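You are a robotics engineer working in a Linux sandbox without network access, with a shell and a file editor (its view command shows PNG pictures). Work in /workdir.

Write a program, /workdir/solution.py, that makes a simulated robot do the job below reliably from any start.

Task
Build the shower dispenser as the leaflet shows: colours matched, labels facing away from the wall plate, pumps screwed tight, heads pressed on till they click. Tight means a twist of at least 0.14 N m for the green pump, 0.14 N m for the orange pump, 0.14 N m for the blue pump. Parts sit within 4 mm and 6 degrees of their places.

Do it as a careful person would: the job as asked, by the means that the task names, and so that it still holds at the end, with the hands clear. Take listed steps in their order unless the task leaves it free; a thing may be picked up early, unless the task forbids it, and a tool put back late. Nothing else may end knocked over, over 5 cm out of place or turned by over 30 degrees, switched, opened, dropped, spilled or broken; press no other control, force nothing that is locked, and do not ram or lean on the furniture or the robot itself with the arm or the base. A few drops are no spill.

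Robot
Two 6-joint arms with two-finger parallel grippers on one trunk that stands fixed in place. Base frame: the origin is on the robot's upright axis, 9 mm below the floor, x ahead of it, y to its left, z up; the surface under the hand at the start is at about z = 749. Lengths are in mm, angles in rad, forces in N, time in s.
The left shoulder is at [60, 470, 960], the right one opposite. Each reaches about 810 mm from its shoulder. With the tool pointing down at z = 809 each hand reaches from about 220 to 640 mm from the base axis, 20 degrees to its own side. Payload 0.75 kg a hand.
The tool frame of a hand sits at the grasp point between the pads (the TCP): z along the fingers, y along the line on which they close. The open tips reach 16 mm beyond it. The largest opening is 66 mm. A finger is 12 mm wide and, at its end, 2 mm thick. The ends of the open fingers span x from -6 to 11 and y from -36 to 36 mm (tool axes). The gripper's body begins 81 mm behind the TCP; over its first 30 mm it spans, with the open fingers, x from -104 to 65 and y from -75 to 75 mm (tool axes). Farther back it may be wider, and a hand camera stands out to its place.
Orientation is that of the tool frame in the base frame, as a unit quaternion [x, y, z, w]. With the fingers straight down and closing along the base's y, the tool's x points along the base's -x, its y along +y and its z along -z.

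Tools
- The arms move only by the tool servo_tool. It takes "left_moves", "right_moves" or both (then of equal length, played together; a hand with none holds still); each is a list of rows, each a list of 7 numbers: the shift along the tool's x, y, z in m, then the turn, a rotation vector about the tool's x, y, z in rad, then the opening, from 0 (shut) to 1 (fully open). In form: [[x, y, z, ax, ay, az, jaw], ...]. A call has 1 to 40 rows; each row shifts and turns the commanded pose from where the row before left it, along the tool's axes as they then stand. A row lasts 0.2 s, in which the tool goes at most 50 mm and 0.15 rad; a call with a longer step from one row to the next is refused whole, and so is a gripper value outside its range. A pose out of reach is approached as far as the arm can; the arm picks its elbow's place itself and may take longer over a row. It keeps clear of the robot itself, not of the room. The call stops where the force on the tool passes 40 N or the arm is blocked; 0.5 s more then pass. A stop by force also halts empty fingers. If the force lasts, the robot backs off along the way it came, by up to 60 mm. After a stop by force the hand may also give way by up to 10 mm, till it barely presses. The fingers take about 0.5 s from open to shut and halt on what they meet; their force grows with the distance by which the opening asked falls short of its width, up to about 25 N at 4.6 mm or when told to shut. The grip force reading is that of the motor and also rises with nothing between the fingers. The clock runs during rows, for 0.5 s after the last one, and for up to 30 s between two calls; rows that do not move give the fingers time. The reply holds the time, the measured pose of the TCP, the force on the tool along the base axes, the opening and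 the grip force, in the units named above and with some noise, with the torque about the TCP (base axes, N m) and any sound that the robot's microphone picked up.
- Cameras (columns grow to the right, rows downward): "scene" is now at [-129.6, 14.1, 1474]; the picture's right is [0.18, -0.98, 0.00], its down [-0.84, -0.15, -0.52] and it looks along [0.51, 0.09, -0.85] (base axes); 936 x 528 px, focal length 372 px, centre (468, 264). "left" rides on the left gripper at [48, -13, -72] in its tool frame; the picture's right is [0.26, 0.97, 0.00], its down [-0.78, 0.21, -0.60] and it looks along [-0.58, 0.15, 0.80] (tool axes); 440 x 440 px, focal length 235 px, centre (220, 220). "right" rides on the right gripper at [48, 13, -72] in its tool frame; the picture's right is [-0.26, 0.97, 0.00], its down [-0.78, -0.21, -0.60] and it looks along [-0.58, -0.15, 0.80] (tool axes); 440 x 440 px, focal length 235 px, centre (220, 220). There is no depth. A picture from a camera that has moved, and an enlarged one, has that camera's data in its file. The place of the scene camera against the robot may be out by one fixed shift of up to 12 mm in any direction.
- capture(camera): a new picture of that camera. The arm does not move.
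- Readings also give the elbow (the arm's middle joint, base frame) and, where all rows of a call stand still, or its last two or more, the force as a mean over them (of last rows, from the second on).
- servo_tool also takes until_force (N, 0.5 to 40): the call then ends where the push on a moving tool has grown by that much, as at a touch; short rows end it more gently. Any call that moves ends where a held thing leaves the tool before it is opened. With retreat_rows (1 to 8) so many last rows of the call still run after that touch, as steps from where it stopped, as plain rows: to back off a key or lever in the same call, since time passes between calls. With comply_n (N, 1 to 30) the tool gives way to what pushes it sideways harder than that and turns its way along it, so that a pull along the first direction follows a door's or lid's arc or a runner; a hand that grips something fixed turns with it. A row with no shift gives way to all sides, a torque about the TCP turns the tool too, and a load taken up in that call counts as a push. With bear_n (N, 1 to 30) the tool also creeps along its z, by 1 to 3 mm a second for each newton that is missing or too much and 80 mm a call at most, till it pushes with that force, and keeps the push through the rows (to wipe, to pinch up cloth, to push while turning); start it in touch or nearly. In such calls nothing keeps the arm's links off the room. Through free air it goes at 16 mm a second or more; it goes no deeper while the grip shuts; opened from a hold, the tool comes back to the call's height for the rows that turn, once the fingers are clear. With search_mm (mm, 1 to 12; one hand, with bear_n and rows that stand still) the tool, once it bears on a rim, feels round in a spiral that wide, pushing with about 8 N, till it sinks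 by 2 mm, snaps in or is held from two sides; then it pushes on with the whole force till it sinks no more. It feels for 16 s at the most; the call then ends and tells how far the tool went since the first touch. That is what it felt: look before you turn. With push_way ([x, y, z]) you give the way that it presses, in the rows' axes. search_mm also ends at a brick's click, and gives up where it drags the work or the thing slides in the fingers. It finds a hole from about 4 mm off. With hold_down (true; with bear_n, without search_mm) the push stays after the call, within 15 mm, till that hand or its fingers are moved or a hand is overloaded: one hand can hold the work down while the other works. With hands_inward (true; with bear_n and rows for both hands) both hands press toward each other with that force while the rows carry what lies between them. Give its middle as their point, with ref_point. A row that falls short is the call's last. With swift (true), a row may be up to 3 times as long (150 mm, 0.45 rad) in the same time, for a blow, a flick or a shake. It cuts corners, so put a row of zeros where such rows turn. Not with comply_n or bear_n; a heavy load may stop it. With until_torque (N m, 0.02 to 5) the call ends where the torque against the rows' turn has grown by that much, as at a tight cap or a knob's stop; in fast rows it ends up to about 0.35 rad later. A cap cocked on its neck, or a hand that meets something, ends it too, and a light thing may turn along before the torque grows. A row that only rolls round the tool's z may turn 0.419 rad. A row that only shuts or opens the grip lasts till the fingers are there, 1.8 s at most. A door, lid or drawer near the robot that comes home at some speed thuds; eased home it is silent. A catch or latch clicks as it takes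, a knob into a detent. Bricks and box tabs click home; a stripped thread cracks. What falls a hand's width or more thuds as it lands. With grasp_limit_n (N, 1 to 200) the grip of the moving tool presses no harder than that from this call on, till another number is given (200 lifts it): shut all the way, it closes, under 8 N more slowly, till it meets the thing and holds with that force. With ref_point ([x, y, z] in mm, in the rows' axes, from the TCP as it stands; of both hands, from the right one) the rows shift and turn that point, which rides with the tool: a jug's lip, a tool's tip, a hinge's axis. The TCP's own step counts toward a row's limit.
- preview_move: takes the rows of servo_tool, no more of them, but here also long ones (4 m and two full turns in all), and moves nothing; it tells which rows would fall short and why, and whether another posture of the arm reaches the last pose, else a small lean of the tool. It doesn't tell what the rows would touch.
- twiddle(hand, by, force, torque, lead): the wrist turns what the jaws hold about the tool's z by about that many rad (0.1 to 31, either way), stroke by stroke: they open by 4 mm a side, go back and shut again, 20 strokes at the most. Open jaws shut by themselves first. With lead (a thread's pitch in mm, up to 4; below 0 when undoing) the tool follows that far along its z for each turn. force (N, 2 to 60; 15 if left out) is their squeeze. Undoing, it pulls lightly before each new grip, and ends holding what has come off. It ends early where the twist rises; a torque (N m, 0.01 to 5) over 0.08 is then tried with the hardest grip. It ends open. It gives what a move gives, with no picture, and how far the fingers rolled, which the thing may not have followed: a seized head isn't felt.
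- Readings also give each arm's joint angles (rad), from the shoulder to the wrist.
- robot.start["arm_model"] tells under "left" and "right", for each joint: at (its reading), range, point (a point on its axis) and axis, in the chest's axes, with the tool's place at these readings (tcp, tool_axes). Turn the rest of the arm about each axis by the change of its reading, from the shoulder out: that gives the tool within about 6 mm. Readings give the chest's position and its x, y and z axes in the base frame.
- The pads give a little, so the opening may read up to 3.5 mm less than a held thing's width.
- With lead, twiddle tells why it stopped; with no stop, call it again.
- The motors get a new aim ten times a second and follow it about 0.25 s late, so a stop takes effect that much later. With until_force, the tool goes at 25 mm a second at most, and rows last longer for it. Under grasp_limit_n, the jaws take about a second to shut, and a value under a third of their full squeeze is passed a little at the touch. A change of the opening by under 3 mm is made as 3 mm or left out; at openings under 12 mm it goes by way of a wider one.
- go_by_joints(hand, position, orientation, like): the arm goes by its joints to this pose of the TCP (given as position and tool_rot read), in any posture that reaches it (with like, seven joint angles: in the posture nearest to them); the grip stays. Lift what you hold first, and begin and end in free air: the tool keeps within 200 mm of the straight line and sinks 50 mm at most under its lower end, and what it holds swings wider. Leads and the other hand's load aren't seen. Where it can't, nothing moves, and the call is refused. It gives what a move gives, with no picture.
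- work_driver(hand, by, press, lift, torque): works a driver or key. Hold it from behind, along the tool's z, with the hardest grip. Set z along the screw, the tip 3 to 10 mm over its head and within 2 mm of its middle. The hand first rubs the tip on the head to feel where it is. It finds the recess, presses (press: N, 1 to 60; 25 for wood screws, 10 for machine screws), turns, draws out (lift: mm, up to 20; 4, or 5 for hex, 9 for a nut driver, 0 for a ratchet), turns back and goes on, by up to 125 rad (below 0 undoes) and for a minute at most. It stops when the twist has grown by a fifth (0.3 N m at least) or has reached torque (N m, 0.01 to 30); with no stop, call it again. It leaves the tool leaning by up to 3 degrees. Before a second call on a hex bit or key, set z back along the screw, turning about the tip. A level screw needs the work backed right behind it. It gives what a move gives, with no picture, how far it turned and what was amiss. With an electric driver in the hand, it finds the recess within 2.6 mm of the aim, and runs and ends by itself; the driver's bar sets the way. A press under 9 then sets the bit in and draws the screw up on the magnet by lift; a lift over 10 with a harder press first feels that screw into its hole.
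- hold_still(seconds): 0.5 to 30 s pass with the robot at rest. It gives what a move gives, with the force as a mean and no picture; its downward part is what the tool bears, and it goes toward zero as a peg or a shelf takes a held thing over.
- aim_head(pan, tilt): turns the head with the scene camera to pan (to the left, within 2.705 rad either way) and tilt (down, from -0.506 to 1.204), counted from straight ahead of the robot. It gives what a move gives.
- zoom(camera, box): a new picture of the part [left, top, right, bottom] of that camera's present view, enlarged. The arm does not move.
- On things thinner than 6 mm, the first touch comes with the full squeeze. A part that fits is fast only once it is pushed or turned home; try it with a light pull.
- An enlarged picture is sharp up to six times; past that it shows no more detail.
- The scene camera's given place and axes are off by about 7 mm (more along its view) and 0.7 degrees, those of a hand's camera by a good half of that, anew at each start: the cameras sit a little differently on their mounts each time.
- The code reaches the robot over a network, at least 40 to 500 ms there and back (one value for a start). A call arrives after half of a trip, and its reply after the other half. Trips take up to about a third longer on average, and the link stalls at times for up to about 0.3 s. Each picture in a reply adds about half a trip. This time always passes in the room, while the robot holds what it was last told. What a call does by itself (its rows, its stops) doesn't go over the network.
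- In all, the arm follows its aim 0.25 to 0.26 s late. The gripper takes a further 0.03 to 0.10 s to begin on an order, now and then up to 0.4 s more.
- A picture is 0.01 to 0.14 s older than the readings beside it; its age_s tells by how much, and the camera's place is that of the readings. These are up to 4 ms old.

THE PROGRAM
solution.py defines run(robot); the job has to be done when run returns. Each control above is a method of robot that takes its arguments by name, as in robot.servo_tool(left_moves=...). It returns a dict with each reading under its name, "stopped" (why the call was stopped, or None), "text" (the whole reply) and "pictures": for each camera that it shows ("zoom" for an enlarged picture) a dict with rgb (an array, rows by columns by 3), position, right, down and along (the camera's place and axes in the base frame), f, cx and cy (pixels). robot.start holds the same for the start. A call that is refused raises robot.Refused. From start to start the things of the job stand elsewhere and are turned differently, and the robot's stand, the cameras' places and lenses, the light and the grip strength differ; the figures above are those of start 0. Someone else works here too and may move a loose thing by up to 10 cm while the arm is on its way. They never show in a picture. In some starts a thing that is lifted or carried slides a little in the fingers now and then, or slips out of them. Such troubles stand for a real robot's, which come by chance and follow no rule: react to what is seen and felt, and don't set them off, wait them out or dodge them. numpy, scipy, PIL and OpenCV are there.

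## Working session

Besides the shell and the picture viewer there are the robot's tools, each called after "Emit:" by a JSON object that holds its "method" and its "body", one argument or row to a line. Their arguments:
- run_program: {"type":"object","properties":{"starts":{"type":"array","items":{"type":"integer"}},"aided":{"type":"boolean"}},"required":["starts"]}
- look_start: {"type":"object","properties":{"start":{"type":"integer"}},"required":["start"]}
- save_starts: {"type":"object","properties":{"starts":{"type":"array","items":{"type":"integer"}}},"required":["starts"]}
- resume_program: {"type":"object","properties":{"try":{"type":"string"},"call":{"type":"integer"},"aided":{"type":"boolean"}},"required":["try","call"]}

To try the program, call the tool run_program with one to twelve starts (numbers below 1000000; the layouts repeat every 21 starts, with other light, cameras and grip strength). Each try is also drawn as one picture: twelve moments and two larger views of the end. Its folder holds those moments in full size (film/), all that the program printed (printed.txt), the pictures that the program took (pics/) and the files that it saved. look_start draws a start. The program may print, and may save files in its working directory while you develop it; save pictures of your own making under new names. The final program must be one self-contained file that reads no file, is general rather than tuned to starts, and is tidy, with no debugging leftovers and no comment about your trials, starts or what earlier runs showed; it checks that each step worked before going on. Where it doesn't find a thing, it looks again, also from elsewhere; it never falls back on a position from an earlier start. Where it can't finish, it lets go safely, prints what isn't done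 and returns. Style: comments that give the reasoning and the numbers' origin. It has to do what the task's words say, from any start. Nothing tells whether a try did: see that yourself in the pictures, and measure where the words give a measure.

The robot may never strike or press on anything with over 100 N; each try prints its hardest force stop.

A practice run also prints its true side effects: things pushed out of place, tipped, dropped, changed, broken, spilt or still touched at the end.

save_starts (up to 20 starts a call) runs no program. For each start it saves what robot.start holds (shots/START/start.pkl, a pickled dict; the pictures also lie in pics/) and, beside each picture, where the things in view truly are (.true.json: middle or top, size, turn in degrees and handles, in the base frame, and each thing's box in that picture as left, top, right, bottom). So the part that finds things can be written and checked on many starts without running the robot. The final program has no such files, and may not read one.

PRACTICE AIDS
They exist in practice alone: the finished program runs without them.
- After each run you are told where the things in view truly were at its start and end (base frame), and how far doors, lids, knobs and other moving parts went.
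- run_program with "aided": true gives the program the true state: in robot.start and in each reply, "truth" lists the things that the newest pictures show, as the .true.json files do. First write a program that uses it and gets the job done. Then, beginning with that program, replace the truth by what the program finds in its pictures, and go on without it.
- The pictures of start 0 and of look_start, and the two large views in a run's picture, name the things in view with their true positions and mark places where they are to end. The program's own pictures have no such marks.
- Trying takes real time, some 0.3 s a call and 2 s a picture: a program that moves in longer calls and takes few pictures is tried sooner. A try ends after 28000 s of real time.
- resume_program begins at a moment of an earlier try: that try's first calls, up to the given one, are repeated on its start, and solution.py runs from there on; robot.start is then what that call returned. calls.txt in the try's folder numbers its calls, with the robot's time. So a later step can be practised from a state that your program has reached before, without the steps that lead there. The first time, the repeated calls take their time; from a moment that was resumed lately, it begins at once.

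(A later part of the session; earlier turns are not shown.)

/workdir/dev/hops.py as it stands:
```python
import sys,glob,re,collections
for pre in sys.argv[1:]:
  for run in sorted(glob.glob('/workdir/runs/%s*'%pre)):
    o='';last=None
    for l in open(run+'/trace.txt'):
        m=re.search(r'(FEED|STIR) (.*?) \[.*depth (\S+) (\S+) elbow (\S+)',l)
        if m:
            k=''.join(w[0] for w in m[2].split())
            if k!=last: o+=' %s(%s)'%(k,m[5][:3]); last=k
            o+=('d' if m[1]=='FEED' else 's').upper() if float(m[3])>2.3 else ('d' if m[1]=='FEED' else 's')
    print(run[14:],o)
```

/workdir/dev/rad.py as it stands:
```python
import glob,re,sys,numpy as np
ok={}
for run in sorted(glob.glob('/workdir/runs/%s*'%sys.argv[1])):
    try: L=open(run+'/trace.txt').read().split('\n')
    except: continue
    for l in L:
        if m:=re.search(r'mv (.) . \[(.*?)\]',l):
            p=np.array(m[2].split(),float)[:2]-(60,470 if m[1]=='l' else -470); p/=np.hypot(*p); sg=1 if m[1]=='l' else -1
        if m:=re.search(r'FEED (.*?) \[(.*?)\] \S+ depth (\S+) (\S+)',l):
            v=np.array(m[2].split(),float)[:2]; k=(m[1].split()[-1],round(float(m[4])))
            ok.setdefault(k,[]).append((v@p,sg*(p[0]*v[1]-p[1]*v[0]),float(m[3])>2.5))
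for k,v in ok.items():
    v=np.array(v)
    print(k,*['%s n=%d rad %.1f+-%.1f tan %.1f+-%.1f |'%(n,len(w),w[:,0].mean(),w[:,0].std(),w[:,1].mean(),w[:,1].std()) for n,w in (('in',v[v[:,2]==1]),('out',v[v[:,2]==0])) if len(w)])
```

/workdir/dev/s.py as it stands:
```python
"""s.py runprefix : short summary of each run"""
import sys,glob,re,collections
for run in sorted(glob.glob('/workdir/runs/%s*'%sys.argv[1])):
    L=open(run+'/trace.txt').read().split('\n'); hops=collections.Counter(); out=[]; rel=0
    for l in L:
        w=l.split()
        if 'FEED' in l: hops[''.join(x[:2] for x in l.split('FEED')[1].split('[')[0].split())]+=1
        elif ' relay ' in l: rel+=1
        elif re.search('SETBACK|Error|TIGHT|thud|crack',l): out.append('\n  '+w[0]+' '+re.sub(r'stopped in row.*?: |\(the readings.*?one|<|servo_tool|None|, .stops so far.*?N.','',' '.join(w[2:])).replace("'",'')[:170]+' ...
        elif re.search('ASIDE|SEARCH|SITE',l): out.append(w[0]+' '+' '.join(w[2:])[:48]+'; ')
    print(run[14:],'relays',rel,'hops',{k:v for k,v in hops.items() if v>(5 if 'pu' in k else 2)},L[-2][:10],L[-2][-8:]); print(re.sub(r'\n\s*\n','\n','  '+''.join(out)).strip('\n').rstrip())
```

Emit:
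{"method": "run_program", "body": {
  "starts": [40,46,47,49,50,51,52,54,56,57]
}}

```text
start 40: the program ran to its end; ended at 1551 s after 901 calls; force stops 0; side effects: none; picture: runs/055_start40/film.png
truly, at the start (base frame, mm): dispenser bracket middle [432.0, -99.0, 778.0], turned 69.0 degrees; shampoo bottle middle [647.0, -60.0, 816.0], turned -80.0 degrees; green collar middle [617.0, 122.0, 748.0], turned 127.0 degrees; conditioner bottle middle [525.0, 181.0, 816.0], turned 13.0 degrees; orange collar middle [516.0, 101.0, 748.0], turned 140.0 degrees; body wash bottle middle [610.0, -183.0, 816.0], turned 162.0 degrees; blue collar middle [461.0, 446.0, 748.0], turned -161.0 degrees; neck plate middle [336.0, 113.0, 751.0], turned 75.0 degrees; green pump middle [278.0, -92.0, 755.0], turned 74.0 degrees; green pump head middle [607.0, -290.0, 752.0], turned -41.0 degrees; orange pump middle [280.0, -200.0, 755.0], turned -121.0 degrees; orange pump head middle [261.0, -370.0, 752.0], turned 17.0 degrees; blue pump middle [379.0, -308.0, 755.0], turned -127.0 degrees; blue pump head middle [507.0, -344.0, 752.0], turned -44.0 degrees
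truly, at the end (base frame, mm): dispenser bracket middle [353.0, 128.0, 778.0], turned 77.0 degrees; shampoo bottle middle [338.0, 53.0, 820.0], turned 77.0 degrees; green collar middle [339.0, 53.0, 871.0], turned 69.0 degrees; conditioner bottle middle [355.0, 126.0, 820.0], turned 77.0 degrees; orange collar middle [355.0, 127.0, 871.0], turned 115.0 degrees; body wash bottle middle [372.0, 201.0, 820.0], turned 76.0 degrees; blue collar middle [372.0, 200.0, 871.0], turned 179.0 degrees; neck plate middle [355.0, 127.0, 858.0], turned 78.0 degrees; green pump middle [338.0, 53.0, 840.0], turned -54.0 degrees; green pump head middle [349.0, 50.0, 916.0], turned 76.0 degrees; orange pump middle [355.0, 126.0, 840.0], turned 62.0 degrees; orange pump head middle [367.0, 124.0, 916.0], turned 77.0 degrees; blue pump middle [372.0, 201.0, 840.0], turned 117.0 degrees; blue pump head middle [383.0, 198.0, 916.0], turned 78.0 degrees
Trying to put the blue bottle in: the label of the blue bottle faces the wall plate
The dispenser is built.

start 46: the program ran to its end; ended at 1373 s after 705 calls; force stops 0; side effects: none; picture: runs/055_start46/film.png
truly, at the start (base frame, mm): dispenser bracket middle [475.0, -60.0, 774.0], turned 1.0 degrees; shampoo bottle middle [317.0, 155.0, 811.0], turned -155.0 degrees; green collar middle [505.0, -179.0, 743.0], turned -7.0 degrees; conditioner bottle middle [406.0, 153.0, 811.0], turned 103.0 degrees; orange collar middle [566.0, 38.0, 743.0], turned -86.0 degrees; body wash bottle middle [372.0, 57.0, 811.0], turned -108.0 degrees; blue collar middle [493.0, 267.0, 743.0], turned 118.0 degrees; neck plate middle [367.0, -225.0, 747.0], turned -129.0 degrees; green pump middle [411.0, -592.0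, 750.0], turned -169.0 degrees; green pump head middle [323.0, -520.0, 748.0], turned 158.0 degrees; orange pump middle [511.0, -194.0, 752.0], turned -27.0 degrees; blue pump middle [320.0, -536.0, 760.0], turned -69.0 degrees; blue pump head middle [501.0, -245.0, 748.0], turned 112.0 degrees
truly, at the end (base frame, mm): dispenser bracket middle [296.0, -139.0, 774.0], turned -90.0 degrees; shampoo bottle middle [295.0, -64.0, 815.0], turned -91.0 degrees; green collar middle [295.0, -64.0, 866.0], turned -7.0 degrees; conditioner bottle middle [294.0, -139.0, 815.0], turned -91.0 degrees; orange collar middle [295.0, -139.0, 866.0], turned -117.0 degrees; body wash bottle middle [294.0, -214.0, 815.0], turned -91.0 degrees; blue collar middle [294.0, -214.0, 866.0], turned -17.0 degrees; neck plate middle [295.0, -139.0, 854.0], turned -91.0 degrees; green pump middle [295.0, -64.0, 836.0], turned -10.0 degrees; green pump head middle [283.0, -64.0, 911.0], turned -90.0 degrees; orange pump middle [294.0, -139.0, 836.0], turned -10.0 degrees; orange pump head middle [283.0, -139.0, 911.0], turned -91.0 degrees; blue pump middle [294.0, -214.0, 836.0], turned -49.0 degrees; blue pump head middle [282.0, -214.0, 911.0], turned -90.0 degrees
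The dispenser is built.

start 47: the program ran to its end; ended at 1376 s after 827 calls; force stops 0; side effects: none; picture: runs/055_start47/film.png
truly, at the start (base frame, mm): dispenser bracket middle [457.0, 85.0, 781.0], turned 148.0 degrees; shampoo bottle middle [639.0, 84.0, 819.0], turned 141.0 degrees; green collar middle [655.0, 224.0, 751.0], turned -168.0 degrees; conditioner bottle middle [626.0, 427.0, 819.0], turned -14.0 degrees; orange collar middle [366.0, 409.0, 751.0], turned -38.0 degrees; body wash bottle middle [445.0, 524.0, 819.0], turned -153.0 degrees; blue collar middle [445.0, 265.0, 751.0], turned 55.0 degrees; neck plate middle [478.0, -165.0, 754.0], turned 10.0 degrees; green pump middle [596.0, -480.0, 758.0], turned 157.0 degrees; green pump head middle [474.0, -423.0, 755.0], turned 25.0 degrees; orange pump middle [440.0, -208.0, 764.0], turned -112.0 degrees; orange pump head middle [417.0, -57.0, 755.0], turned 97.0 degrees; blue pump middle [540.0, -444.0, 758.0], turned 126.0 degrees; blue pump head middle [612.0, -377.0, 755.0], turned 120.0 degrees
truly, at the end (base frame, mm): dispenser bracket middle [375.0, 181.0, 781.0], turned 101.0 degrees; shampoo bottle middle [393.0, 107.0, 823.0], turned 101.0 degrees; green collar middle [392.0, 107.0, 874.0], turned -151.0 degrees; conditioner bottle middle [377.0, 181.0, 823.0], turned 100.0 degrees; orange collar middle [377.0, 181.0, 874.0], turned -86.0 degrees; body wash bottle middle [362.0, 255.0, 823.0], turned 100.0 degrees; blue collar middle [362.0, 254.0, 874.0], turned -27.0 degrees; neck plate middle [377.0, 180.0, 861.0], turned 101.0 degrees; green pump middle [393.0, 107.0, 843.0], turned -87.0 degrees; green pump head middle [404.0, 109.0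, 919.0], turned 102.0 degrees; orange pump middle [377.0, 181.0, 843.0], turned 91.0 degrees; orange pump head middle [388.0, 184.0, 919.0], turned 101.0 degrees; blue pump middle [362.0, 255.0, 843.0], turned 88.0 degrees; blue pump head middle [373.0, 257.0, 919.0], turned 101.0 degrees
Trying to put the neck plate on: the plate has slipped
Trying to press the blue head on: the blue head has moved
The dispenser is built.

start 49: the program ran to its end; ended at 1562 s after 850 calls; force stops 0; side effects: none; picture: runs/055_start49/film.png
truly, at the start (base frame, mm): dispenser bracket middle [500.0, 5.0, 778.0], turned -89.0 degrees; shampoo bottle middle [557.0, 211.0, 815.0], turned -53.0 degrees; green collar middle [473.0, 179.0, 747.0], turned -14.0 degrees; conditioner bottle middle [532.0, 323.0, 815.0], turned 104.0 degrees; orange collar middle [661.0, 389.0, 747.0], turned 8.0 degrees; body wash bottle middle [633.0, -37.0, 815.0], turned -90.0 degrees; blue collar middle [403.0, 296.0, 747.0], turned 107.0 degrees; neck plate middle [357.0, 99.0, 751.0], turned 91.0 degrees; green pump middle [627.0, -320.0, 755.0], turned -133.0 degrees; green pump head middle [415.0, -290.0, 752.0], turned 45.0 degrees; orange pump middle [354.0, -333.0, 755.0], turned 1.0 degrees; orange pump head middle [310.0, -98.0, 752.0], turned 162.0 degrees; blue pump middle [315.0, -19.0, 754.0], turned -147.0 degrees; blue pump head middle [631.0, -148.0, 752.0], turned 14.0 degrees
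truly, at the end (base frame, mm): dispenser bracket middle [335.0, 113.0, 778.0], turned -90.0 degrees; shampoo bottle middle [334.0, 188.0, 819.0], turned -91.0 degrees; green collar middle [334.0, 187.0, 870.0], turned -18.0 degrees; conditioner bottle middle [333.0, 113.0, 819.0], turned -91.0 degrees; orange collar middle [333.0, 112.0, 870.0], turned -39.0 degrees; body wash bottle middle [332.0, 38.0, 819.0], turned -92.0 degrees; blue collar middle [332.0, 37.0, 870.0], turned -71.0 degrees; neck plate middle [333.0, 113.0, 858.0], turned -91.0 degrees; green pump middle [334.0, 188.0, 840.0], turned -118.0 degrees; green pump head middle [322.0, 187.0, 915.0], turned -90.0 degrees; orange pump middle [333.0, 113.0, 840.0], turned -119.0 degrees; orange pump head middle [321.0, 113.0, 915.0], turned -90.0 degrees; blue pump middle [332.0, 38.0, 840.0], turned -178.0 degrees; blue pump head middle [321.0, 38.0, 915.0], turned -89.0 degrees
The dispenser is built.

start 50: the program ran to its end; ended at 1364 s after 788 calls; force stops 0; side effects: none; picture: runs/055_start50/film.png
truly, at the start (base frame, mm): dispenser bracket middle [553.0, -83.0, 773.0], turned 104.0 degrees; shampoo bottle middle [593.0, 234.0, 811.0], turned -6.0 degrees; green collar middle [412.0, 137.0, 743.0], turned -20.0 degrees; conditioner bottle middle [341.0, 225.0, 811.0], turned -8.0 degrees; orange collar middle [418.0, 335.0, 743.0], turned -57.0 degrees; body wash bottle middle [558.0, 89.0, 811.0], turned -165.0 degrees; blue collar middle [645.0, 385.0, 743.0], turned -7.0 degrees; neck plate middle [333.0, -12.0, 746.0], turned 113.0 degrees; green pump middle [221.0, -445.0, 750.0], turned 4.0 degrees; green pump head middle [532.0, -278.0, 747.0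], turned -99.0 degrees; orange pump middle [323.0, -258.0, 750.0], turned -125.0 degrees; orange pump head middle [390.0, -544.0, 747.0], turned -32.0 degrees; blue pump middle [385.0, -378.0, 750.0], turned -175.0 degrees
truly, at the end (base frame, mm): dispenser bracket middle [366.0, -121.0, 773.0], turned 97.0 degrees; shampoo bottle middle [376.0, -195.0, 815.0], turned 97.0 degrees; green collar middle [376.0, -195.0, 866.0], turned -16.0 degrees; conditioner bottle middle [368.0, -121.0, 815.0], turned 96.0 degrees; orange collar middle [368.0, -120.0, 866.0], turned 98.0 degrees; body wash bottle middle [360.0, -45.0, 815.0], turned 97.0 degrees; blue collar middle [361.0, -45.0, 866.0], turned -60.0 degrees; neck plate middle [369.0, -120.0, 853.0], turned 96.0 degrees; green pump middle [376.0, -195.0, 835.0], turned -6.0 degrees; green pump head middle [388.0, -194.0, 911.0], turned 96.0 degrees; orange pump middle [368.0, -121.0, 835.0], turned 153.0 degrees; orange pump head middle [379.0, -119.0, 911.0], turned 96.0 degrees; blue pump middle [360.0, -45.0, 835.0], turned 142.0 degrees; blue pump head middle [371.0, -44.0, 911.0], turned 97.0 degrees
Trying to put the green collar on: the green collar has moved
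Trying to put the green pump in: the fingers missed the green pump
The dispenser is built.

start 51: the program did not end by itself; ended at 89 s after 33 calls; force stops 0; side effects: none; picture: runs/055_start51/film.png
truly, at the start (base frame, mm): dispenser bracket middle [551.0, 82.0, 768.0], turned 180.0 degrees; shampoo bottle middle [608.0, 496.0, 806.0], turned 97.0 degrees; green collar middle [434.0, 155.0, 738.0], turned -160.0 degrees; conditioner bottle middle [380.0, 426.0, 806.0], turned 124.0 degrees; orange collar middle [652.0, 247.0, 738.0], turned -30.0 degrees; body wash bottle middle [565.0, 283.0, 806.0], turned -1.0 degrees; blue collar middle [603.0, 348.0, 738.0], turned 4.0 degrees; neck plate middle [333.0, 225.0, 741.0], turned 95.0 degrees; green pump middle [500.0, -466.0, 745.0], turned 29.0 degrees; green pump head middle [487.0, -111.0, 742.0], turned -25.0 degrees; orange pump middle [326.0, -68.0, 745.0], turned -156.0 degrees; orange pump head middle [357.0, -410.0, 742.0], turned -38.0 degrees; blue pump middle [350.0, -293.0, 745.0], turned 177.0 degrees; blue pump head middle [470.0, -316.0, 742.0], turned -16.0 degrees
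truly, at the end (base frame, mm): dispenser bracket middle [551.0, 82.0, 768.0], turned 180.0 degrees; shampoo bottle middle [608.0, 496.0, 806.0], turned 97.0 degrees; green collar middle [434.0, 155.0, 738.0], turned -160.0 degrees; conditioner bottle middle [380.0, 426.0, 806.0], turned 124.0 degrees; orange collar middle [652.0, 247.0, 738.0], turned -30.0 degrees; body wash bottle middle [565.0, 283.0, 806.0], turned -1.0 degrees; blue collar middle [603.0, 348.0, 738.0], turned 4.0 degrees; neck plate middle [333.0, 225.0, 741.0], turned 95.0 degrees; green pump middle [500.0, -466.0, 745.0], turned 29.0 degrees; green pump head middle [487.0, -111.0, 742.0], turned -25.0 degrees; orange pump middle [326.0, -68.0, 745.0], turned -156.0 degrees; orange pump head middle [357.0, -410.0, 742.0], turned -38.0 degrees; blue pump middle [350.0, -293.0, 745.0], turned 177.0 degrees; blue pump head middle [470.0, -316.0, 742.0], turned -16.0 degrees

start 52: the program ran to its end; ended at 1804 s after 902 calls; force stops 1, the hardest at 40 N; side effects: none; picture: runs/055_start52/film.png
truly, at the start (base frame, mm): dispenser bracket middle [521.0, -9.0, 771.0], turned 95.0 degrees; shampoo bottle middle [400.0, 151.0, 809.0], turned -11.0 degrees; green collar middle [317.0, 305.0, 741.0], turned 167.0 degrees; conditioner bottle middle [349.0, 54.0, 809.0], turned 67.0 degrees; orange collar middle [574.0, 252.0, 741.0], turned -3.0 degrees; body wash bottle middle [428.0, -76.0, 809.0], turned 161.0 degrees; blue collar middle [445.0, 238.0, 741.0], turned 145.0 degrees; neck plate middle [328.0, -253.0, 744.0], turned -172.0 degrees; green pump middle [386.0, -411.0, 748.0], turned 162.0 degrees; green pump head middle [295.0, -367.0, 745.0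], turned 145.0 degrees; orange pump middle [306.0, -542.0, 748.0], turned -81.0 degrees; orange pump head middle [422.0, -595.0, 745.0], turned -94.0 degrees; blue pump middle [590.0, -264.0, 748.0], turned 127.0 degrees; blue pump head middle [562.0, -404.0, 745.0], turned -174.0 degrees
truly, at the end (base frame, mm): dispenser bracket middle [247.0, 6.0, 771.0], turned 93.0 degrees; shampoo bottle middle [253.0, -69.0, 813.0], turned 92.0 degrees; green collar middle [253.0, -69.0, 864.0], turned -148.0 degrees; conditioner bottle middle [249.0, 6.0, 813.0], turned 91.0 degrees; orange collar middle [249.0, 5.0, 864.0], turned -53.0 degrees; body wash bottle middle [245.0, 81.0, 813.0], turned 92.0 degrees; blue collar middle [245.0, 80.0, 864.0], turned -95.0 degrees; neck plate middle [249.0, 5.0, 851.0], turned -87.0 degrees; green pump middle [253.0, -69.0, 833.0], turned -20.0 degrees; green pump head middle [265.0, -68.0, 909.0], turned 93.0 degrees; orange pump middle [249.0, 6.0, 833.0], turned 171.0 degrees; orange pump head middle [261.0, 7.0, 909.0], turned 94.0 degrees; blue pump middle [245.0, 81.0, 833.0], turned -86.0 degrees; blue pump head middle [257.0, 82.0, 909.0], turned 94.0 degrees
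Trying to stand the bracket within reach: the left arm has no clear way
Trying to stand the bracket within reach: the bracket has slipped
Trying to put the blue bottle in: the label of the blue bottle faces the wall plate
Trying to put the green collar on: the left arm was stopped: stopped in row 26 (left hand): the force on the tool passed its limit at 40 N (the readings are from after the stop); the commanded pose is now the measured one
Trying to put the green collar on: the green bottle is not where it was
The dispenser is built.

start 54: the program ran to its end; ended at 1484 s after 893 calls; force stops 0; side effects: none; picture: runs/055_start54/film.png
truly, at the start (base frame, mm): dispenser bracket middle [394.0, -108.0, 783.0], turned 67.0 degrees; shampoo bottle middle [391.0, 265.0, 821.0], turned -160.0 degrees; green collar middle [272.0, -9.0, 753.0], turned -71.0 degrees; conditioner bottle middle [517.0, 200.0, 821.0], turned 155.0 degrees; orange collar middle [601.0, 355.0, 753.0], turned -54.0 degrees; body wash bottle middle [431.0, 358.0, 821.0], turned 133.0 degrees; blue collar middle [632.0, 267.0, 753.0], turned 5.0 degrees; neck plate middle [555.0, -110.0, 756.0], turned 82.0 degrees; green pump middle [516.0, -198.0, 767.0], turned 169.0 degrees; green pump head middle [574.0, -412.0, 757.0], turned 117.0 degrees; orange pump middle [316.0, -469.0, 760.0], turned 144.0 degrees; orange pump head middle [284.0, -128.0, 757.0], turned -87.0 degrees; blue pump middle [271.0, -178.0, 760.0], turned -179.0 degrees; blue pump head middle [264.0, -217.0, 756.0], turned 139.0 degrees; dispenser leaflet middle [779.0, -79.0, 881.0], turned -112.0 degrees
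truly, at the end (base frame, mm): dispenser bracket middle [420.0, 118.0, 783.0], turned 45.0 degrees; shampoo bottle middle [368.0, 63.0, 825.0], turned 45.0 degrees; green collar middle [369.0, 62.0, 876.0], turned -100.0 degrees; conditioner bottle middle [422.0, 116.0, 825.0], turned 45.0 degrees; orange collar middle [422.0, 117.0, 876.0], turned -104.0 degrees; body wash bottle middle [474.0, 170.0, 825.0], turned 44.0 degrees; blue collar middle [473.0, 170.0, 876.0], turned -32.0 degrees; neck plate middle [422.0, 116.0, 863.0], turned 45.0 degrees; green pump middle [368.0, 63.0, 845.0], turned -104.0 degrees; green pump head middle [376.0, 55.0, 921.0], turned 46.0 degrees; orange pump middle [422.0, 116.0, 845.0], turned -83.0 degrees; orange pump head middle [431.0, 108.0, 921.0], turned 46.0 degrees; blue pump middle [474.0, 170.0, 845.0], turned 47.0 degrees; blue pump head middle [482.0, 162.0, 921.0], turned 46.0 degrees
Trying to put the blue pump in: the blue head has slipped
Trying to press the blue head on: the blue head has moved
The dispenser is built.

start 56: the program ran to its end; ended at 281 s after 142 calls; force stops 0; side effects: none; picture: runs/055_start56/film.png
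truly, at the start (base frame, mm): dispenser bracket middle [549.0, -133.0, 778.0], turned -80.0 degrees; shampoo bottle middle [712.0, 101.0, 816.0], turned -23.0 degrees; green collar middle [534.0, 96.0, 748.0], turned -74.0 degrees; conditioner bottle middle [599.0, 262.0, 816.0], turned -12.0 degrees; orange collar middle [421.0, 27.0, 748.0], turned -21.0 degrees; body wash bottle middle [632.0, -78.0, 816.0], turned -135.0 degrees; blue collar middle [306.0, 160.0, 748.0], turned -61.0 degrees; neck plate middle [396.0, -140.0, 751.0], turned -78.0 degrees; green pump middle [672.0, -182.0, 755.0], turned -83.0 degrees; green pump head middle [588.0, -318.0, 752.0], turned -153.0 degrees; orange pump middle [382.0, -196.0, 776.0], turned -144.0 degrees; orange pump head middle [479.0, -391.0, 752.0], turned 14.0 degrees; blue pump middle [479.0, -189.0, 766.0], turned 15.0 degrees; blue pump head middle [436.0, -293.0, 752.0], turned 49.0 degrees
truly, at the end (base frame, mm): dispenser bracket middle [549.0, -133.0, 778.0], turned -80.0 degrees; shampoo bottle middle [712.0, 101.0, 816.0], turned -23.0 degrees; green collar middle [534.0, 96.0, 748.0], turned -74.0 degrees; conditioner bottle middle [599.0, 262.0, 816.0], turned -12.0 degrees; orange collar middle [421.0, 27.0, 748.0], turned -21.0 degrees; body wash bottle middle [632.0, -78.0, 816.0], turned -135.0 degrees; blue collar middle [306.0, 160.0, 748.0], turned -61.0 degrees; neck plate middle [396.0, -140.0, 751.0], turned -78.0 degrees; green pump middle [672.0, -182.0, 755.0], turned -83.0 degrees; green pump head middle [588.0, -318.0, 752.0], turned -153.0 degrees; orange pump middle [376.0, -197.0, 765.0], turned -180.0 degrees; orange pump head middle [479.0, -391.0, 752.0], turned 14.0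 degrees; blue pump middle [348.0, 90.0, 755.0], turned 161.0 degrees; blue pump head middle [436.0, -293.0, 752.0], turned 49.0 degrees
Trying to stand the bracket within reach: no grasp takes the bracket to its place
Trying to stand the bracket within reach: no grasp takes the bracket to its place
Trying to stand the bracket within reach: no grasp takes the bracket to its place
Trying to stand the bracket within reach: no grasp takes the bracket to its place
Trying to stand the bracket within reach: no grasp takes the bracket to its place
Trying to stand the bracket within reach: no grasp takes the bracket to its place
Trying to stand the bracket within reach: no grasp takes the bracket to its place
Trying to stand the bracket within reach: no grasp takes the bracket to its place
Trying to stand the bracket within reach: no grasp takes the bracket to its place
Not done: stand the bracket within reach, put the green bottle in, put the orange bottle in, put the blue bottle in, put the neck plate on, put the green collar on, put the orange collar on, put the blue collar on, put the green pump in, put the orange pump in, put the blue pump in, screw the green pump tight, screw the orange pump tight, screw the blue pump tight, press the green head on, press the orange head on, press the blue head on

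start 57: the program ran to its end; ended at 1644 s after 921 calls; force stops 0; side effects: none; picture: runs/055_start57/film.png
truly, at the start (base frame, mm): dispenser bracket middle [434.0, 12.0, 769.0], turned 85.0 degrees; shampoo bottle middle [328.0, 141.0, 806.0], turned -12.0 degrees; green collar middle [537.0, 124.0, 738.0], turned 76.0 degrees; conditioner bottle middle [468.0, 239.0, 806.0], turned -49.0 degrees; orange collar middle [548.0, -6.0, 738.0], turned 45.0 degrees; body wash bottle middle [364.0, 323.0, 806.0], turned 135.0 degrees; blue collar middle [552.0, 233.0, 738.0], turned -140.0 degrees; neck plate middle [294.0, -30.0, 742.0], turned 66.0 degrees; green pump middle [333.0, -545.0, 745.0], turned 171.0 degrees; green pump head middle [412.0, -282.0, 743.0], turned 14.0 degrees; orange pump middle [409.0, -506.0, 745.0], turned -128.0 degrees; orange pump head middle [599.0, -509.0, 743.0], turned 100.0 degrees; blue pump middle [411.0, -317.0, 745.0], turned -148.0 degrees; blue pump head middle [647.0, -390.0, 743.0], turned 13.0 degrees; dispenser leaflet middle [741.0, -96.0, 866.0], turned -101.0 degrees
truly, at the end (base frame, mm): dispenser bracket middle [317.0, 117.0, 769.0], turned -90.0 degrees; shampoo bottle middle [315.0, 193.0, 810.0], turned -90.0 degrees; green collar middle [316.0, 192.0, 861.0], turned -58.0 degrees; conditioner bottle middle [314.0, 118.0, 810.0], turned -90.0 degrees; orange collar middle [315.0, 117.0, 861.0], turned -84.0 degrees; body wash bottle middle [314.0, 42.0, 810.0], turned -90.0 degrees; blue collar middle [314.0, 42.0, 861.0], turned 89.0 degrees; neck plate middle [315.0, 117.0, 849.0], turned 90.0 degrees; green pump middle [315.0, 193.0, 831.0], turned -109.0 degrees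; green pump head middle [304.0, 194.0, 907.0], turned -96.0 degrees; orange pump middle [314.0, 118.0, 831.0], turned -135.0 degrees; orange pump head middle [303.0, 118.0, 906.0], turned -91.0 degrees; blue pump middle [314.0, 42.0, 831.0], turned 111.0 degrees; blue pump head middle [302.0, 42.0, 906.0], turned -90.0 degrees
Trying to put the green collar on: the green collar has moved
Trying to put the blue pump in: the blue pump has left the fingers
The dispenser is built.
```

```bash
cd /workdir; python3 dev/s.py 055; python3 dev/hops.py 055 | sed 's/([0-9.]*)/ /g'; python3 dev/rad.py 055; for r in runs/055*; do echo $r $(grep LABEL $r/trace.txt | awk '{printf "%s/%s ", $5,$4}'); done
```

```text
055_start40 relays 8 hops {'blbo': 4} 901  1551   cpu 145
  37 SITE 7.5570486940947665 [360. 120.] 75.0; 37 ASIDE plate; 
  237 SETBACK the label of the blue bottle faces the wall plate [fit_bottle]
055_start46 relays 2 hops {} 705  1373   cpu 115
  33 SITE 5.645859285940233 [ 300. -140.] -90.0000000; 33 ASIDE plate; 33 ASIDE orange pump;
055_start47 relays 4 hops {'grco': 3} 827  1376   cpu 134
  34 SITE 5.435089687416668 [380. 180.] 105.0; 148 ASIDE orange pump; 
  194 SETBACK the plate has slipped [fit_plate, fit, feed, dip, check_grip]
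  777 SETBACK the blue head has moved [fit_head, fit, bring, pick, grip]
055_start49 relays 7 hops {'pl': 3} 850  1562   cpu 146
  121 SITE 11.485068790846164 [340. 120.] -90.00000000; 121 ASIDE plate; 140 ASIDE blue pump;
055_start50 relays 3 hops {} 788  1364   cpu 140
  40 SEARCH blue head [ 541.2 -521.2 746.4]; 42 SITE 8.749432810913975 [ 360. -120.] 105.0; 42 ASIDE plate; 
  229 SETBACK the green collar has moved [fit_collar, fit, bring, pick, grip]
  340 SETBACK the fingers missed the green pump [fit_pump, fit, bring, pick, grip]
055_start51 relays 0 hops {}  33    89  s cpu 22

055_start52 relays 8 hops {'blbo': 4} 902  1804   cpu 186
  33 SITE 7.656593236730815 [ 300. -160.] -90.0000000; 33 ASIDE plate; 
  64 TIGHT route 1.27
  64 SETBACK the left arm has no clear way [place_bracket, bring, carry_on, travel, route]
  65 TIGHT route 1.28
  82 SEARCH bracket [526.2 26.2 746.9]; 85 SITE 3.1049826691252553 [ 300. -140.] 90.0; 
  100 SETBACK the bracket has slipped [place_bracket, bring, pick, grip, check_grip]
  117 SITE 2.0665531412867506 [ 300. -160.] 90.0; 
  252 SETBACK the label of the blue bottle faces the wall plate [fit_bottle]
  352 SETBACK the left arm was stopped: the force on the tool passed its limit at 40 N  [fit_collar, fit, feed, dip, home_in, move]
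  381 SETBACK the green bottle is not where it was [fit_collar, fit, look_ahead]
055_start54 relays 8 hops {'blco': 6} 893  1484   cpu 169
  34 SITE 10.654393805595546 [420. 120.] 45.0; 34 ASIDE orange bottle; 182 ASIDE green pump; 450 ASIDE blue head; 
  462 SETBACK the blue head has slipped [fit_pump, fit, bring, pick, make_room, put_aside, set_down, lower, check_grip]
  810 SEARCH blue head [ 252.5 -217.5 753.8]; 
  838 SETBACK the blue head has moved [fit_head, fit, bring, pick, grip]
055_start56 relays 1 hops {} 142   280   cpu 126
  33 SITE 13.732774580063033 [400. 260.] -45.00000000; 33 ASIDE blue pump; 
  55 SETBACK no grasp takes the bracket to its place [place_bracket, bring, pick, choose_grasp, cheapest]
  62 SITE 13.759730152366473 [400. 260.] -45.00000000; 
  65 SETBACK no grasp takes the bracket to its place [place_bracket, bring, pick, choose_grasp, cheapest]
  72 SITE 13.761311160055119 [400. 260.] -45.00000000; 
  75 SETBACK no grasp takes the bracket to its place [place_bracket, bring, pick, choose_grasp, cheapest]
  82 SITE 13.764192273261854 [400. 260.] -45.00000000; 
  85 SETBACK no grasp takes the bracket to its place [place_bracket, bring, pick, choose_grasp, cheapest]
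  92 SITE 13.766282062236982 [400. 260.] -45.00000000; 
  95 SETBACK no grasp takes the bracket to its place [place_bracket, bring, pick, choose_grasp, cheapest]
  102 SITE 13.767148374480765 [400. 260.] -45.00000000; 
  105 SETBACK no grasp takes the bracket to its place [place_bracket, bring, pick, choose_grasp, cheapest]
  112 SITE 13.767873569363346 [400. 260.] -45.00000000; 
  115 SETBACK no grasp takes the bracket to its place [place_bracket, bring, pick, choose_grasp, cheapest]
  122 SITE 13.768703915568251 [400. 260.] -45.00000000; 
  125 SETBACK no grasp takes the bracket to its place [place_bracket, bring, pick, choose_grasp, cheapest]
  132 SITE 13.770900565622142 [400. 260.] -45.00000000; 
  135 SETBACK no grasp takes the bracket to its place [place_bracket, bring, pick, choose_grasp, cheapest]
055_start57 relays 7 hops {} 921  1644   cpu 156
  87 SITE 5.143071844434916 [320. 120.] -90.000000000; 87 ASIDE plate; 
  257 SETBACK the green collar has moved [fit_collar, fit, bring, pick, grip]
  430 SETBACK the blue pump has left the fingers [fit_pump, fit, bring, pick, __exit__, venture, move]
055_start40  gb DD ob DD bb DDDD p dssD gc dssdsS oc D bc dS gp DDD op DDD bp DDdssdsS gh D oh dS bh dS
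055_start46  gb DD ob DD bb DD p D gc D oc D bc dssdS gp DDD op DDdS bp DDD gh DS oh dS bh D
055_start47  gb DD ob DD bb DD p dD gc dssdssdS oc D bc dS gp DDdsS op DDdssD bp DDdssD gh dssD oh DS bh D
055_start49  gb DD ob DD bb DD p dssdssD gc D oc D bc dS gp DDD op dSDD bp DDdssdsS gh DS oh dS bh dS
055_start50  gb DD ob DD bb DD p D gc dS oc D bc dssdS gp DDD op DDD bp dssdssDDdS gh D oh dsS bh DS
055_start51 
055_start52  gb DD ob DD bb DDDD p D gc dssD oc D bc D gp DDdS op DDdS bp DDD gh D oh D bh D
055_start54  gb DD ob DD bb DD p D gc D oc D bc dssdssdssdssdssD gp DDdssD op DDdS bp DDD gh dS oh dS bh dS
055_start56 
055_start57  gb DD ob DD bb DD p D gc D oc D bc DS gp DDdS op DDD bp DDdssD gh dS oh dssdsS bh dssdS
('bottle', -36) in n=26 rad -0.6+-0.8 tan 0.1+-0.8 |
('bottle', 0) in n=26 rad -0.5+-1.2 tan 0.1+-0.9 |
('plate', 12) in n=8 rad -0.8+-0.7 tan 0.0+-0.6 | out n=4 rad 1.1+-0.9 tan -0.4+-0.5 |
('collar', 0) in n=16 rad -0.2+-0.7 tan -0.0+-0.5 | out n=19 rad 1.6+-0.8 tan 0.0+-0.9 |
('pump', -112) in n=23 rad -0.7+-1.0 tan -0.2+-0.6 | out n=3 rad -0.5+-1.1 tan 0.8+-1.0 |
('pump', -21) in n=24 rad -0.8+-0.7 tan 0.1+-0.5 |
('pump', 0) in n=15 rad -0.6+-0.6 tan 0.2+-0.6 | out n=15 rad 1.0+-0.6 tan 0.1+-0.7 |
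('head', 0) in n=11 rad 0.6+-0.4 tan 0.1+-0.4 | out n=16 rad 0.9+-0.9 tan -0.1+-0.6 |
runs/055_start40 20/20 20/20 0/20 0/20 20/20
runs/055_start46 20/20 20/20 20/20
runs/055_start47 20/20 20/20 20/20
runs/055_start49 20/20 20/20 20/20
runs/055_start50 20/20 20/20 20/20
runs/055_start51
runs/055_start52 20/20 20/20 0/20 0/20 20/20
runs/055_start54 20/20 20/20 20/20
runs/055_start56
runs/055_start57 20/20 20/20 20/20
```

```bash
cd /workdir; ls; wc -l src/*.py; cat src/75_grasps.py
```

```text
dev
layouts.py
pics
runs
shots
solution.py
src
src_v1
src_v2
src_v3
src_v4
src_v5
src_v6
src_v7
start0
    21 src/00_head.py
    96 src/10_geometry.py
   242 src/20_shapes.py
   295 src/30_vision.py
    61 src/40_kinematics.py
   150 src/50_world.py
    74 src/55_parts.py
   315 src/60_sight.py
   172 src/65_arm.py
   100 src/70_room.py
   224 src/75_grasps.py
   165 src/78_scout.py
   265 src/80_handler.py
   493 src/90_job.py
  2673 total

# ---------------------------------------------------------------------------------------------
# Choosing arm and grasp, and places to set a part down where one grasp cannot do it all
# ---------------------------------------------------------------------------------------------

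SPARE_OPENING = 13.0  # beyond a part's width, to take it and to let it go
LIFT = 20.0           # straight up from the table
HEAVY_REACH = 565.0   # with the hand farther out than this, the shoulder is too weak to lift the bracket
# Costs only rank the choices: setting a part down on its way, and clearing another out of the hand's way.
RELAY_COST, CLEARING_COST = 4.0, 9.0


class Grasp:
    """The tool's pose in a part's frame, the width between the fingers there, and how much it is disliked."""

    def __init__(self, tool, width, cost):
        self.tool, self.width, self.cost = tool, width, cost
        self.opening = min(width + SPARE_OPENING, FULL_OPENING)


def pinches(frame, width, depth, tilts, cost=0.0, floor=-FAR):
    """Grasps that close along a frame's y axis, tilted (in degrees) about that axis from straight down.

    The tips reach up to depth beyond the frame's origin, but their corners stay above the floor.
    """
    grasps = []
    for tilt, flip in itertools.product(np.radians(tilts), (0, np.pi)):
        deepest = (frame[2, 3] - floor - 6 * abs(np.sin(tilt))) / max(np.cos(tilt), 0.1)
        tool = frame @ turn("y", np.pi + tilt) @ turn("z", flip) @ shift(-TIP_SIDE, 0, min(depth, deepest) - TIP_REACH)
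        grasps.append(Grasp(tool, width, cost))
    return grasps


def grasps_for(part):
    kind, across, leaning = part.kind, turn("z", np.pi / 2), np.arange(-60, 61, 10)
    if kind == "bottle":
        tilts = np.arange(-90, 91, 15)
        by_neck = [pinches(shift(z=133) @ turn("z", a), 24, 11, (-85, -65, -45, 45, 65, 85), 5, SHOULDER + 3)
                   for a in full_circle(16)[:8]]
        return sum(by_neck, pinches(shift(z=101), 46, 17, tilts) + pinches(shift(z=101) @ across, 52, 17, tilts, 0.5))
    if kind == "bracket":
        # It is taken by its wall plate, or by the two walls between neighbouring pockets.
        by_pockets = [pinches(shift(x, 5, 26) @ across, 21, 8, (-20, -30, -45), 2) for x in (-37.5, 37.5)]
        by_wall = [pinches(shift(x, 30.5, 54), 3, 16, np.arange(-70, 71, 10), abs(x) / 15, LIP + 3) for x in (-45, 0, 45)]
        return sum(by_pockets + by_wall, [])
    if kind == "plate":
        # It is taken by its long edges, or, with no room beside it, through two neighbouring holes.
        by_holes = [pinches(shift(x, 0, PLATE_TOP) @ across, 48, 7, (-30, -15, 0, 15, 30), 4) for x in (-37.5, 37.5)]
        return sum(by_holes + [pinches(shift(x, 0, 9), 54, 9, leaning, abs(x) / 12, 2) for x in (-25, 0, 25)], [])
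    if kind == "collar":
        return pinches(shift(z=5), 37, 4, leaning, 0, 1.2)
    if kind == "pump":
        # It is taken across its cap, or, with no room on one side, by the cap's edge from top to bottom.
        by_sides = [pinches(shift(z=10.5), 34, depth, np.arange(-130, 131, 10), cost) for depth, cost in ((10, 0), (4, 3))]
        return sum(by_sides, pinches(shift(z=CAP_TOP / 2) @ turn("x", np.pi / 2), CAP_TOP, -9, (60, 120), 4))
    # A head is taken beside its spout. As it lies, it can also be taken from the spout's tip to its back,
    # which rights it from its side, or else by its two faces or above its spout, to be laid on its side.
    grasps = sum((pinches(shift(z=10) @ across @ turn("z", a), 22, 8, leaning, 2 * abs(a), 2.5) for a in (0, -0.55, 0.55)), [])
    for rests, middle, axis, width, floor in ((part.rests[:3], (0, -11.5, 14.5), np.eye(4), 44, 1.5),
                                              (part.rests[1:3], (0, 0, HEAD_TOP / 2), across, HEAD_TOP, 3),
                                              (part.rests[3:], (0, 0, 0), np.eye(4), 22, 7.5)):
        for rest in rests:
            lying = pinches(shift(*carry(rest, middle)[:2], floor + 9) @ axis, width, 8, leaning, floor=floor)
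            grasps += [Grasp(inverse(rest) @ grasp.tool, width, 5) for grasp in lying]
    return grasps


def equivalents(part, T):
    """Poses at which the part looks just as it does at T; a lying round part's y axis stays about level."""
    if not part.round:
        return np.array([T @ turn("z", a) for a in full_circle(2 if part.kind == "plate" else 1)])
    row, spins = 0, full_circle(24)
    if abs(T[2, 2]) < 0.9:
        row, spins = 2, spins[abs(np.sin(spins)) < 0.6]
    return np.array([T @ turn("z", np.arctan2(T[row, 1], T[row, 0]) + a) for a in spins])


def backed_off(tools, distance):
    """The tool's pose drawn back half along its fingers and half upwards."""
    moved = tools.copy()
    moved[..., :3, 3] += distance * unit(np.array([0, 0, 1]) - tools[..., :3, 2])
    return moved


def approach_balls(tools, opening):
    """Centres and radii of the balls that cover the hand at these poses and on its last way there."""
    balls = hand_balls(opening)
    centres = [carry_each(backed_off(tools, distance), balls) for distance in (0, 20, 45)]
    return np.concatenate(centres, -2), np.tile(balls[:, 3], 3)


def strain(q):
    """A cost that grows near the ends of the joints' ranges, with a rolled forearm, which sags, and with
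    a stretched arm, which lands less exactly."""
    margin = np.maximum(np.minimum(q - JOINT_LOW, JOINT_HIGH - q), 0)
    return ((1.5 * np.exp(-margin / 0.12) + 6 * np.exp(-margin / 0.02)).sum(-1)
            + 0.3 * abs(q[..., 3]) + 4 * np.exp(-margin[..., 2] / 0.2))


def haul(arm, part, tools):
    """The way that a part has to be dragged towards the shoulder before it can be lifted."""
    inward = (arm.model.shoulder[:3, 3] - tools[..., :3, 3] + 100 * tools[..., :3, 2]) * (1, 1, 0)
    excess = np.linalg.norm(inward, axis=-1, keepdims=True) - HEAVY_REACH
    return unit(inward) * np.maximum(excess, 0) * (part.kind == "bracket")


def reach_costs(arm, part, tools, travel, dragging=False):
    """Cost of holding the part with the tool at these poses and straight above them; infinite out of reach."""
    stages, way = np.array([tools] * 3), haul(arm, part, tools)
    stages[..., :3, 3] += [share * (way + (0, 0, travel + 10)) for share in (0, 0.5, 1)]
    q, drag = arm.model.solve(stages), np.linalg.norm(way, axis=-1)
    possible = within_range(q).all(0) & (abs(np.diff(q, axis=0)).max((0, -1)) < 0.25 + travel / 400 + drag / 150)
    costs = strain(q).max(0) + 2 * (1 + tools[..., 2, 2]) + np.sqrt(drag) / 2
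    return np.where(possible & (dragging | (drag == 0)), costs, np.inf)


class Place:
    """A pose for a part on some base, the height from which it goes straight down there, a dislike,
    and the place to which it is then slid, if any."""

    def __init__(self, base, local, travel=LIFT, cost=0.0, then=None):
        self.base, self.local, self.travel, self.cost, self.then = base, local, travel, cost, then

    @property
    def pose(self):
        return self.base.pose @ self.local


class Planner:
    """The cheapest way of one part to its goal, as a chain of grasps with stops on the table between them.

    A part that is only to be put aside makes at least one stop, and what is now at its goal does not count.
    """

    def __init__(self, room, part, goal, grasps, aside=False):
        self.room, self.part, self.goal, self.grasps, self.aside = room, part, goal, grasps, aside
        self.tools = np.array([grasp.tool for grasp in grasps])
        self.dislike = np.array([grasp.cost for grasp in grasps])
        self.openings = np.array([grasp.opening for grasp in grasps])
        self.items, self.table = room.items(part), room.sight.table
        self.spot_items = self.items + [block for owner, block in room.reserved if owner is not part]

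    def _off_table(self, tools):
        """Which of these poses (any x grasps) keep the hand out of the table."""
        balls = np.array([hand_balls(opening) for opening in self.openings])
        heights = np.einsum("...gj,gnj->...gn", tools[..., 2, :3], balls[..., :3]) + tools[..., 2, 3:]
        return (heights - balls[..., 3]).min(-1) > self.table.pose[2, 3] - 1.5

    def costs(self, place, items):
        """Cost for each arm, equivalent pose and grasp of having the hand at this place, among these items."""
        tools = equivalents(self.part, place.pose)[:, None] @ self.tools
        costs = np.array([reach_costs(arm, self.part, tools, place.travel, place.base is self.part)
                          for arm in self.room.arms])
        costs[:, ~self._off_table(tools)] = np.inf
        for opening in np.unique(self.openings):
            chosen = np.isfinite(costs).any(0) & (self.openings == opening)
            gap = clearance(items, *approach_balls(tools[chosen], opening))
            costs[:, chosen] += np.interp(gap, (-2.5, 0, 3, 10), (15, 3, 1, 0), left=np.inf)
        return np.maximum(costs, self.costs(place.then, items)) if place.then else costs

    def least_cost(self, place, items):
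        return (self.costs(place, items) + self.dislike).min()

    def spots(self, rest):
        """Free places on the table for the part lying in this way; those with more room are liked better."""
        part = self.part
        headings = full_circle({"collar": 1, "bracket": 24}.get(part.kind, 12))
        poses = level_poses(np.arange(270, 600, 40), np.arange(-440, 441, 55), headings) @ rest
        skin = carry_each(self.table.pose @ poses, part.shape.skin[::max(1, len(part.shape.skin) // 60)])
        gaps = np.minimum(clearance(self.spot_items, skin, 15) + 15, self.room.sight.inside_rim(skin).min(1) - 40)
        return [Place(self.table, T, cost=4 * np.exp(-(gap - 15) / 10)) for T, gap in zip(poses, gaps) if gap > 15]

    def _rough_costs(self, spots):
        """Costs (spots x arms x grasps) by reach alone, for spots that differ only in position and heading."""
        tools = np.array([equivalents(self.part, spot.pose) for spot in spots])[:, :, None]
        spin, grasp = np.nonzero(self._off_table(tools[0] @ self.tools))
        costs = np.full((len(spots), 2, tools.shape[1], len(self.grasps)), np.inf)
        for first, (number, arm) in itertools.product(range(0, len(spots), 200), enumerate(self.room.arms)):
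            some = slice(first, first + 200)
            costs[some, number, spin, grasp] = reach_costs(arm, self.part, tools[some, spin, 0] @ self.tools[grasp], LIFT)
        return costs.min(2)

    def cheapest(self, first_costs):
        """Given the costs (arms x grasps) of getting hold of the part: the arm's number, the grasp's
        number, and the place to take it next."""
        goal_costs = self.costs(self.goal, [] if self.aside else self.items).min(1)
        places, total = [self.goal], (first_costs + self.dislike + goal_costs)[None]
        if self.aside or not total.min() < first_costs.min() + goal_costs.min() + RELAY_COST:
            spots, costs = [], []
            for rest in self.part.rests:
                if more := self.spots(rest):
                    spots, costs = spots + more, [*costs, *self._rough_costs(more)]
                    places = [self.goal, *spots]
                    total = self._with_stops(first_costs, goal_costs, spots, np.array(costs))
                    if np.isfinite(total.min()):
                        break
        if not np.isfinite(total.min()):
            raise Setback(f"no grasp takes the {self.part.name} to its place")
        place, arm, grasp = np.unravel_index(total.argmin(), total.shape)
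        return arm, grasp, places[place]

    def _with_stops(self, first_costs, goal_costs, spots, costs):
        """The whole cost by way of the goal and each spot, with up to three stops. The slow test for things
        in the way is made only for the spots on the best chain, until that chain no longer changes."""
        fees, tested = np.array([spot.cost + RELAY_COST for spot in spots]), set()
        while True:
            levels = [np.concatenate([goal_costs[None], np.full(costs.shape, np.inf)])]
            for _ in range(3):
                from_spot = fees + (costs + self.dislike + levels[0].min(0)).min((1, 2))
                levels.insert(0, np.concatenate([goal_costs[None], costs + from_spot[:, None, None]]))
            if self.aside:
                levels[0][0] = np.inf
            holding, chain_of_spots = first_costs, set()
            for onward in levels:
                spot = (holding + self.dislike + onward).min((1, 2)).argmin() - 1
                if spot < 0:
                    break
                holding = costs[spot]
                chain_of_spots.add(spot)
            if chain_of_spots <= tested:
                return first_costs + self.dislike + levels[0]
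            for spot in chain_of_spots - tested:
                costs[spot] = self.costs(spots[spot], self.spot_items).min(1)
            tested |= chain_of_spots
```

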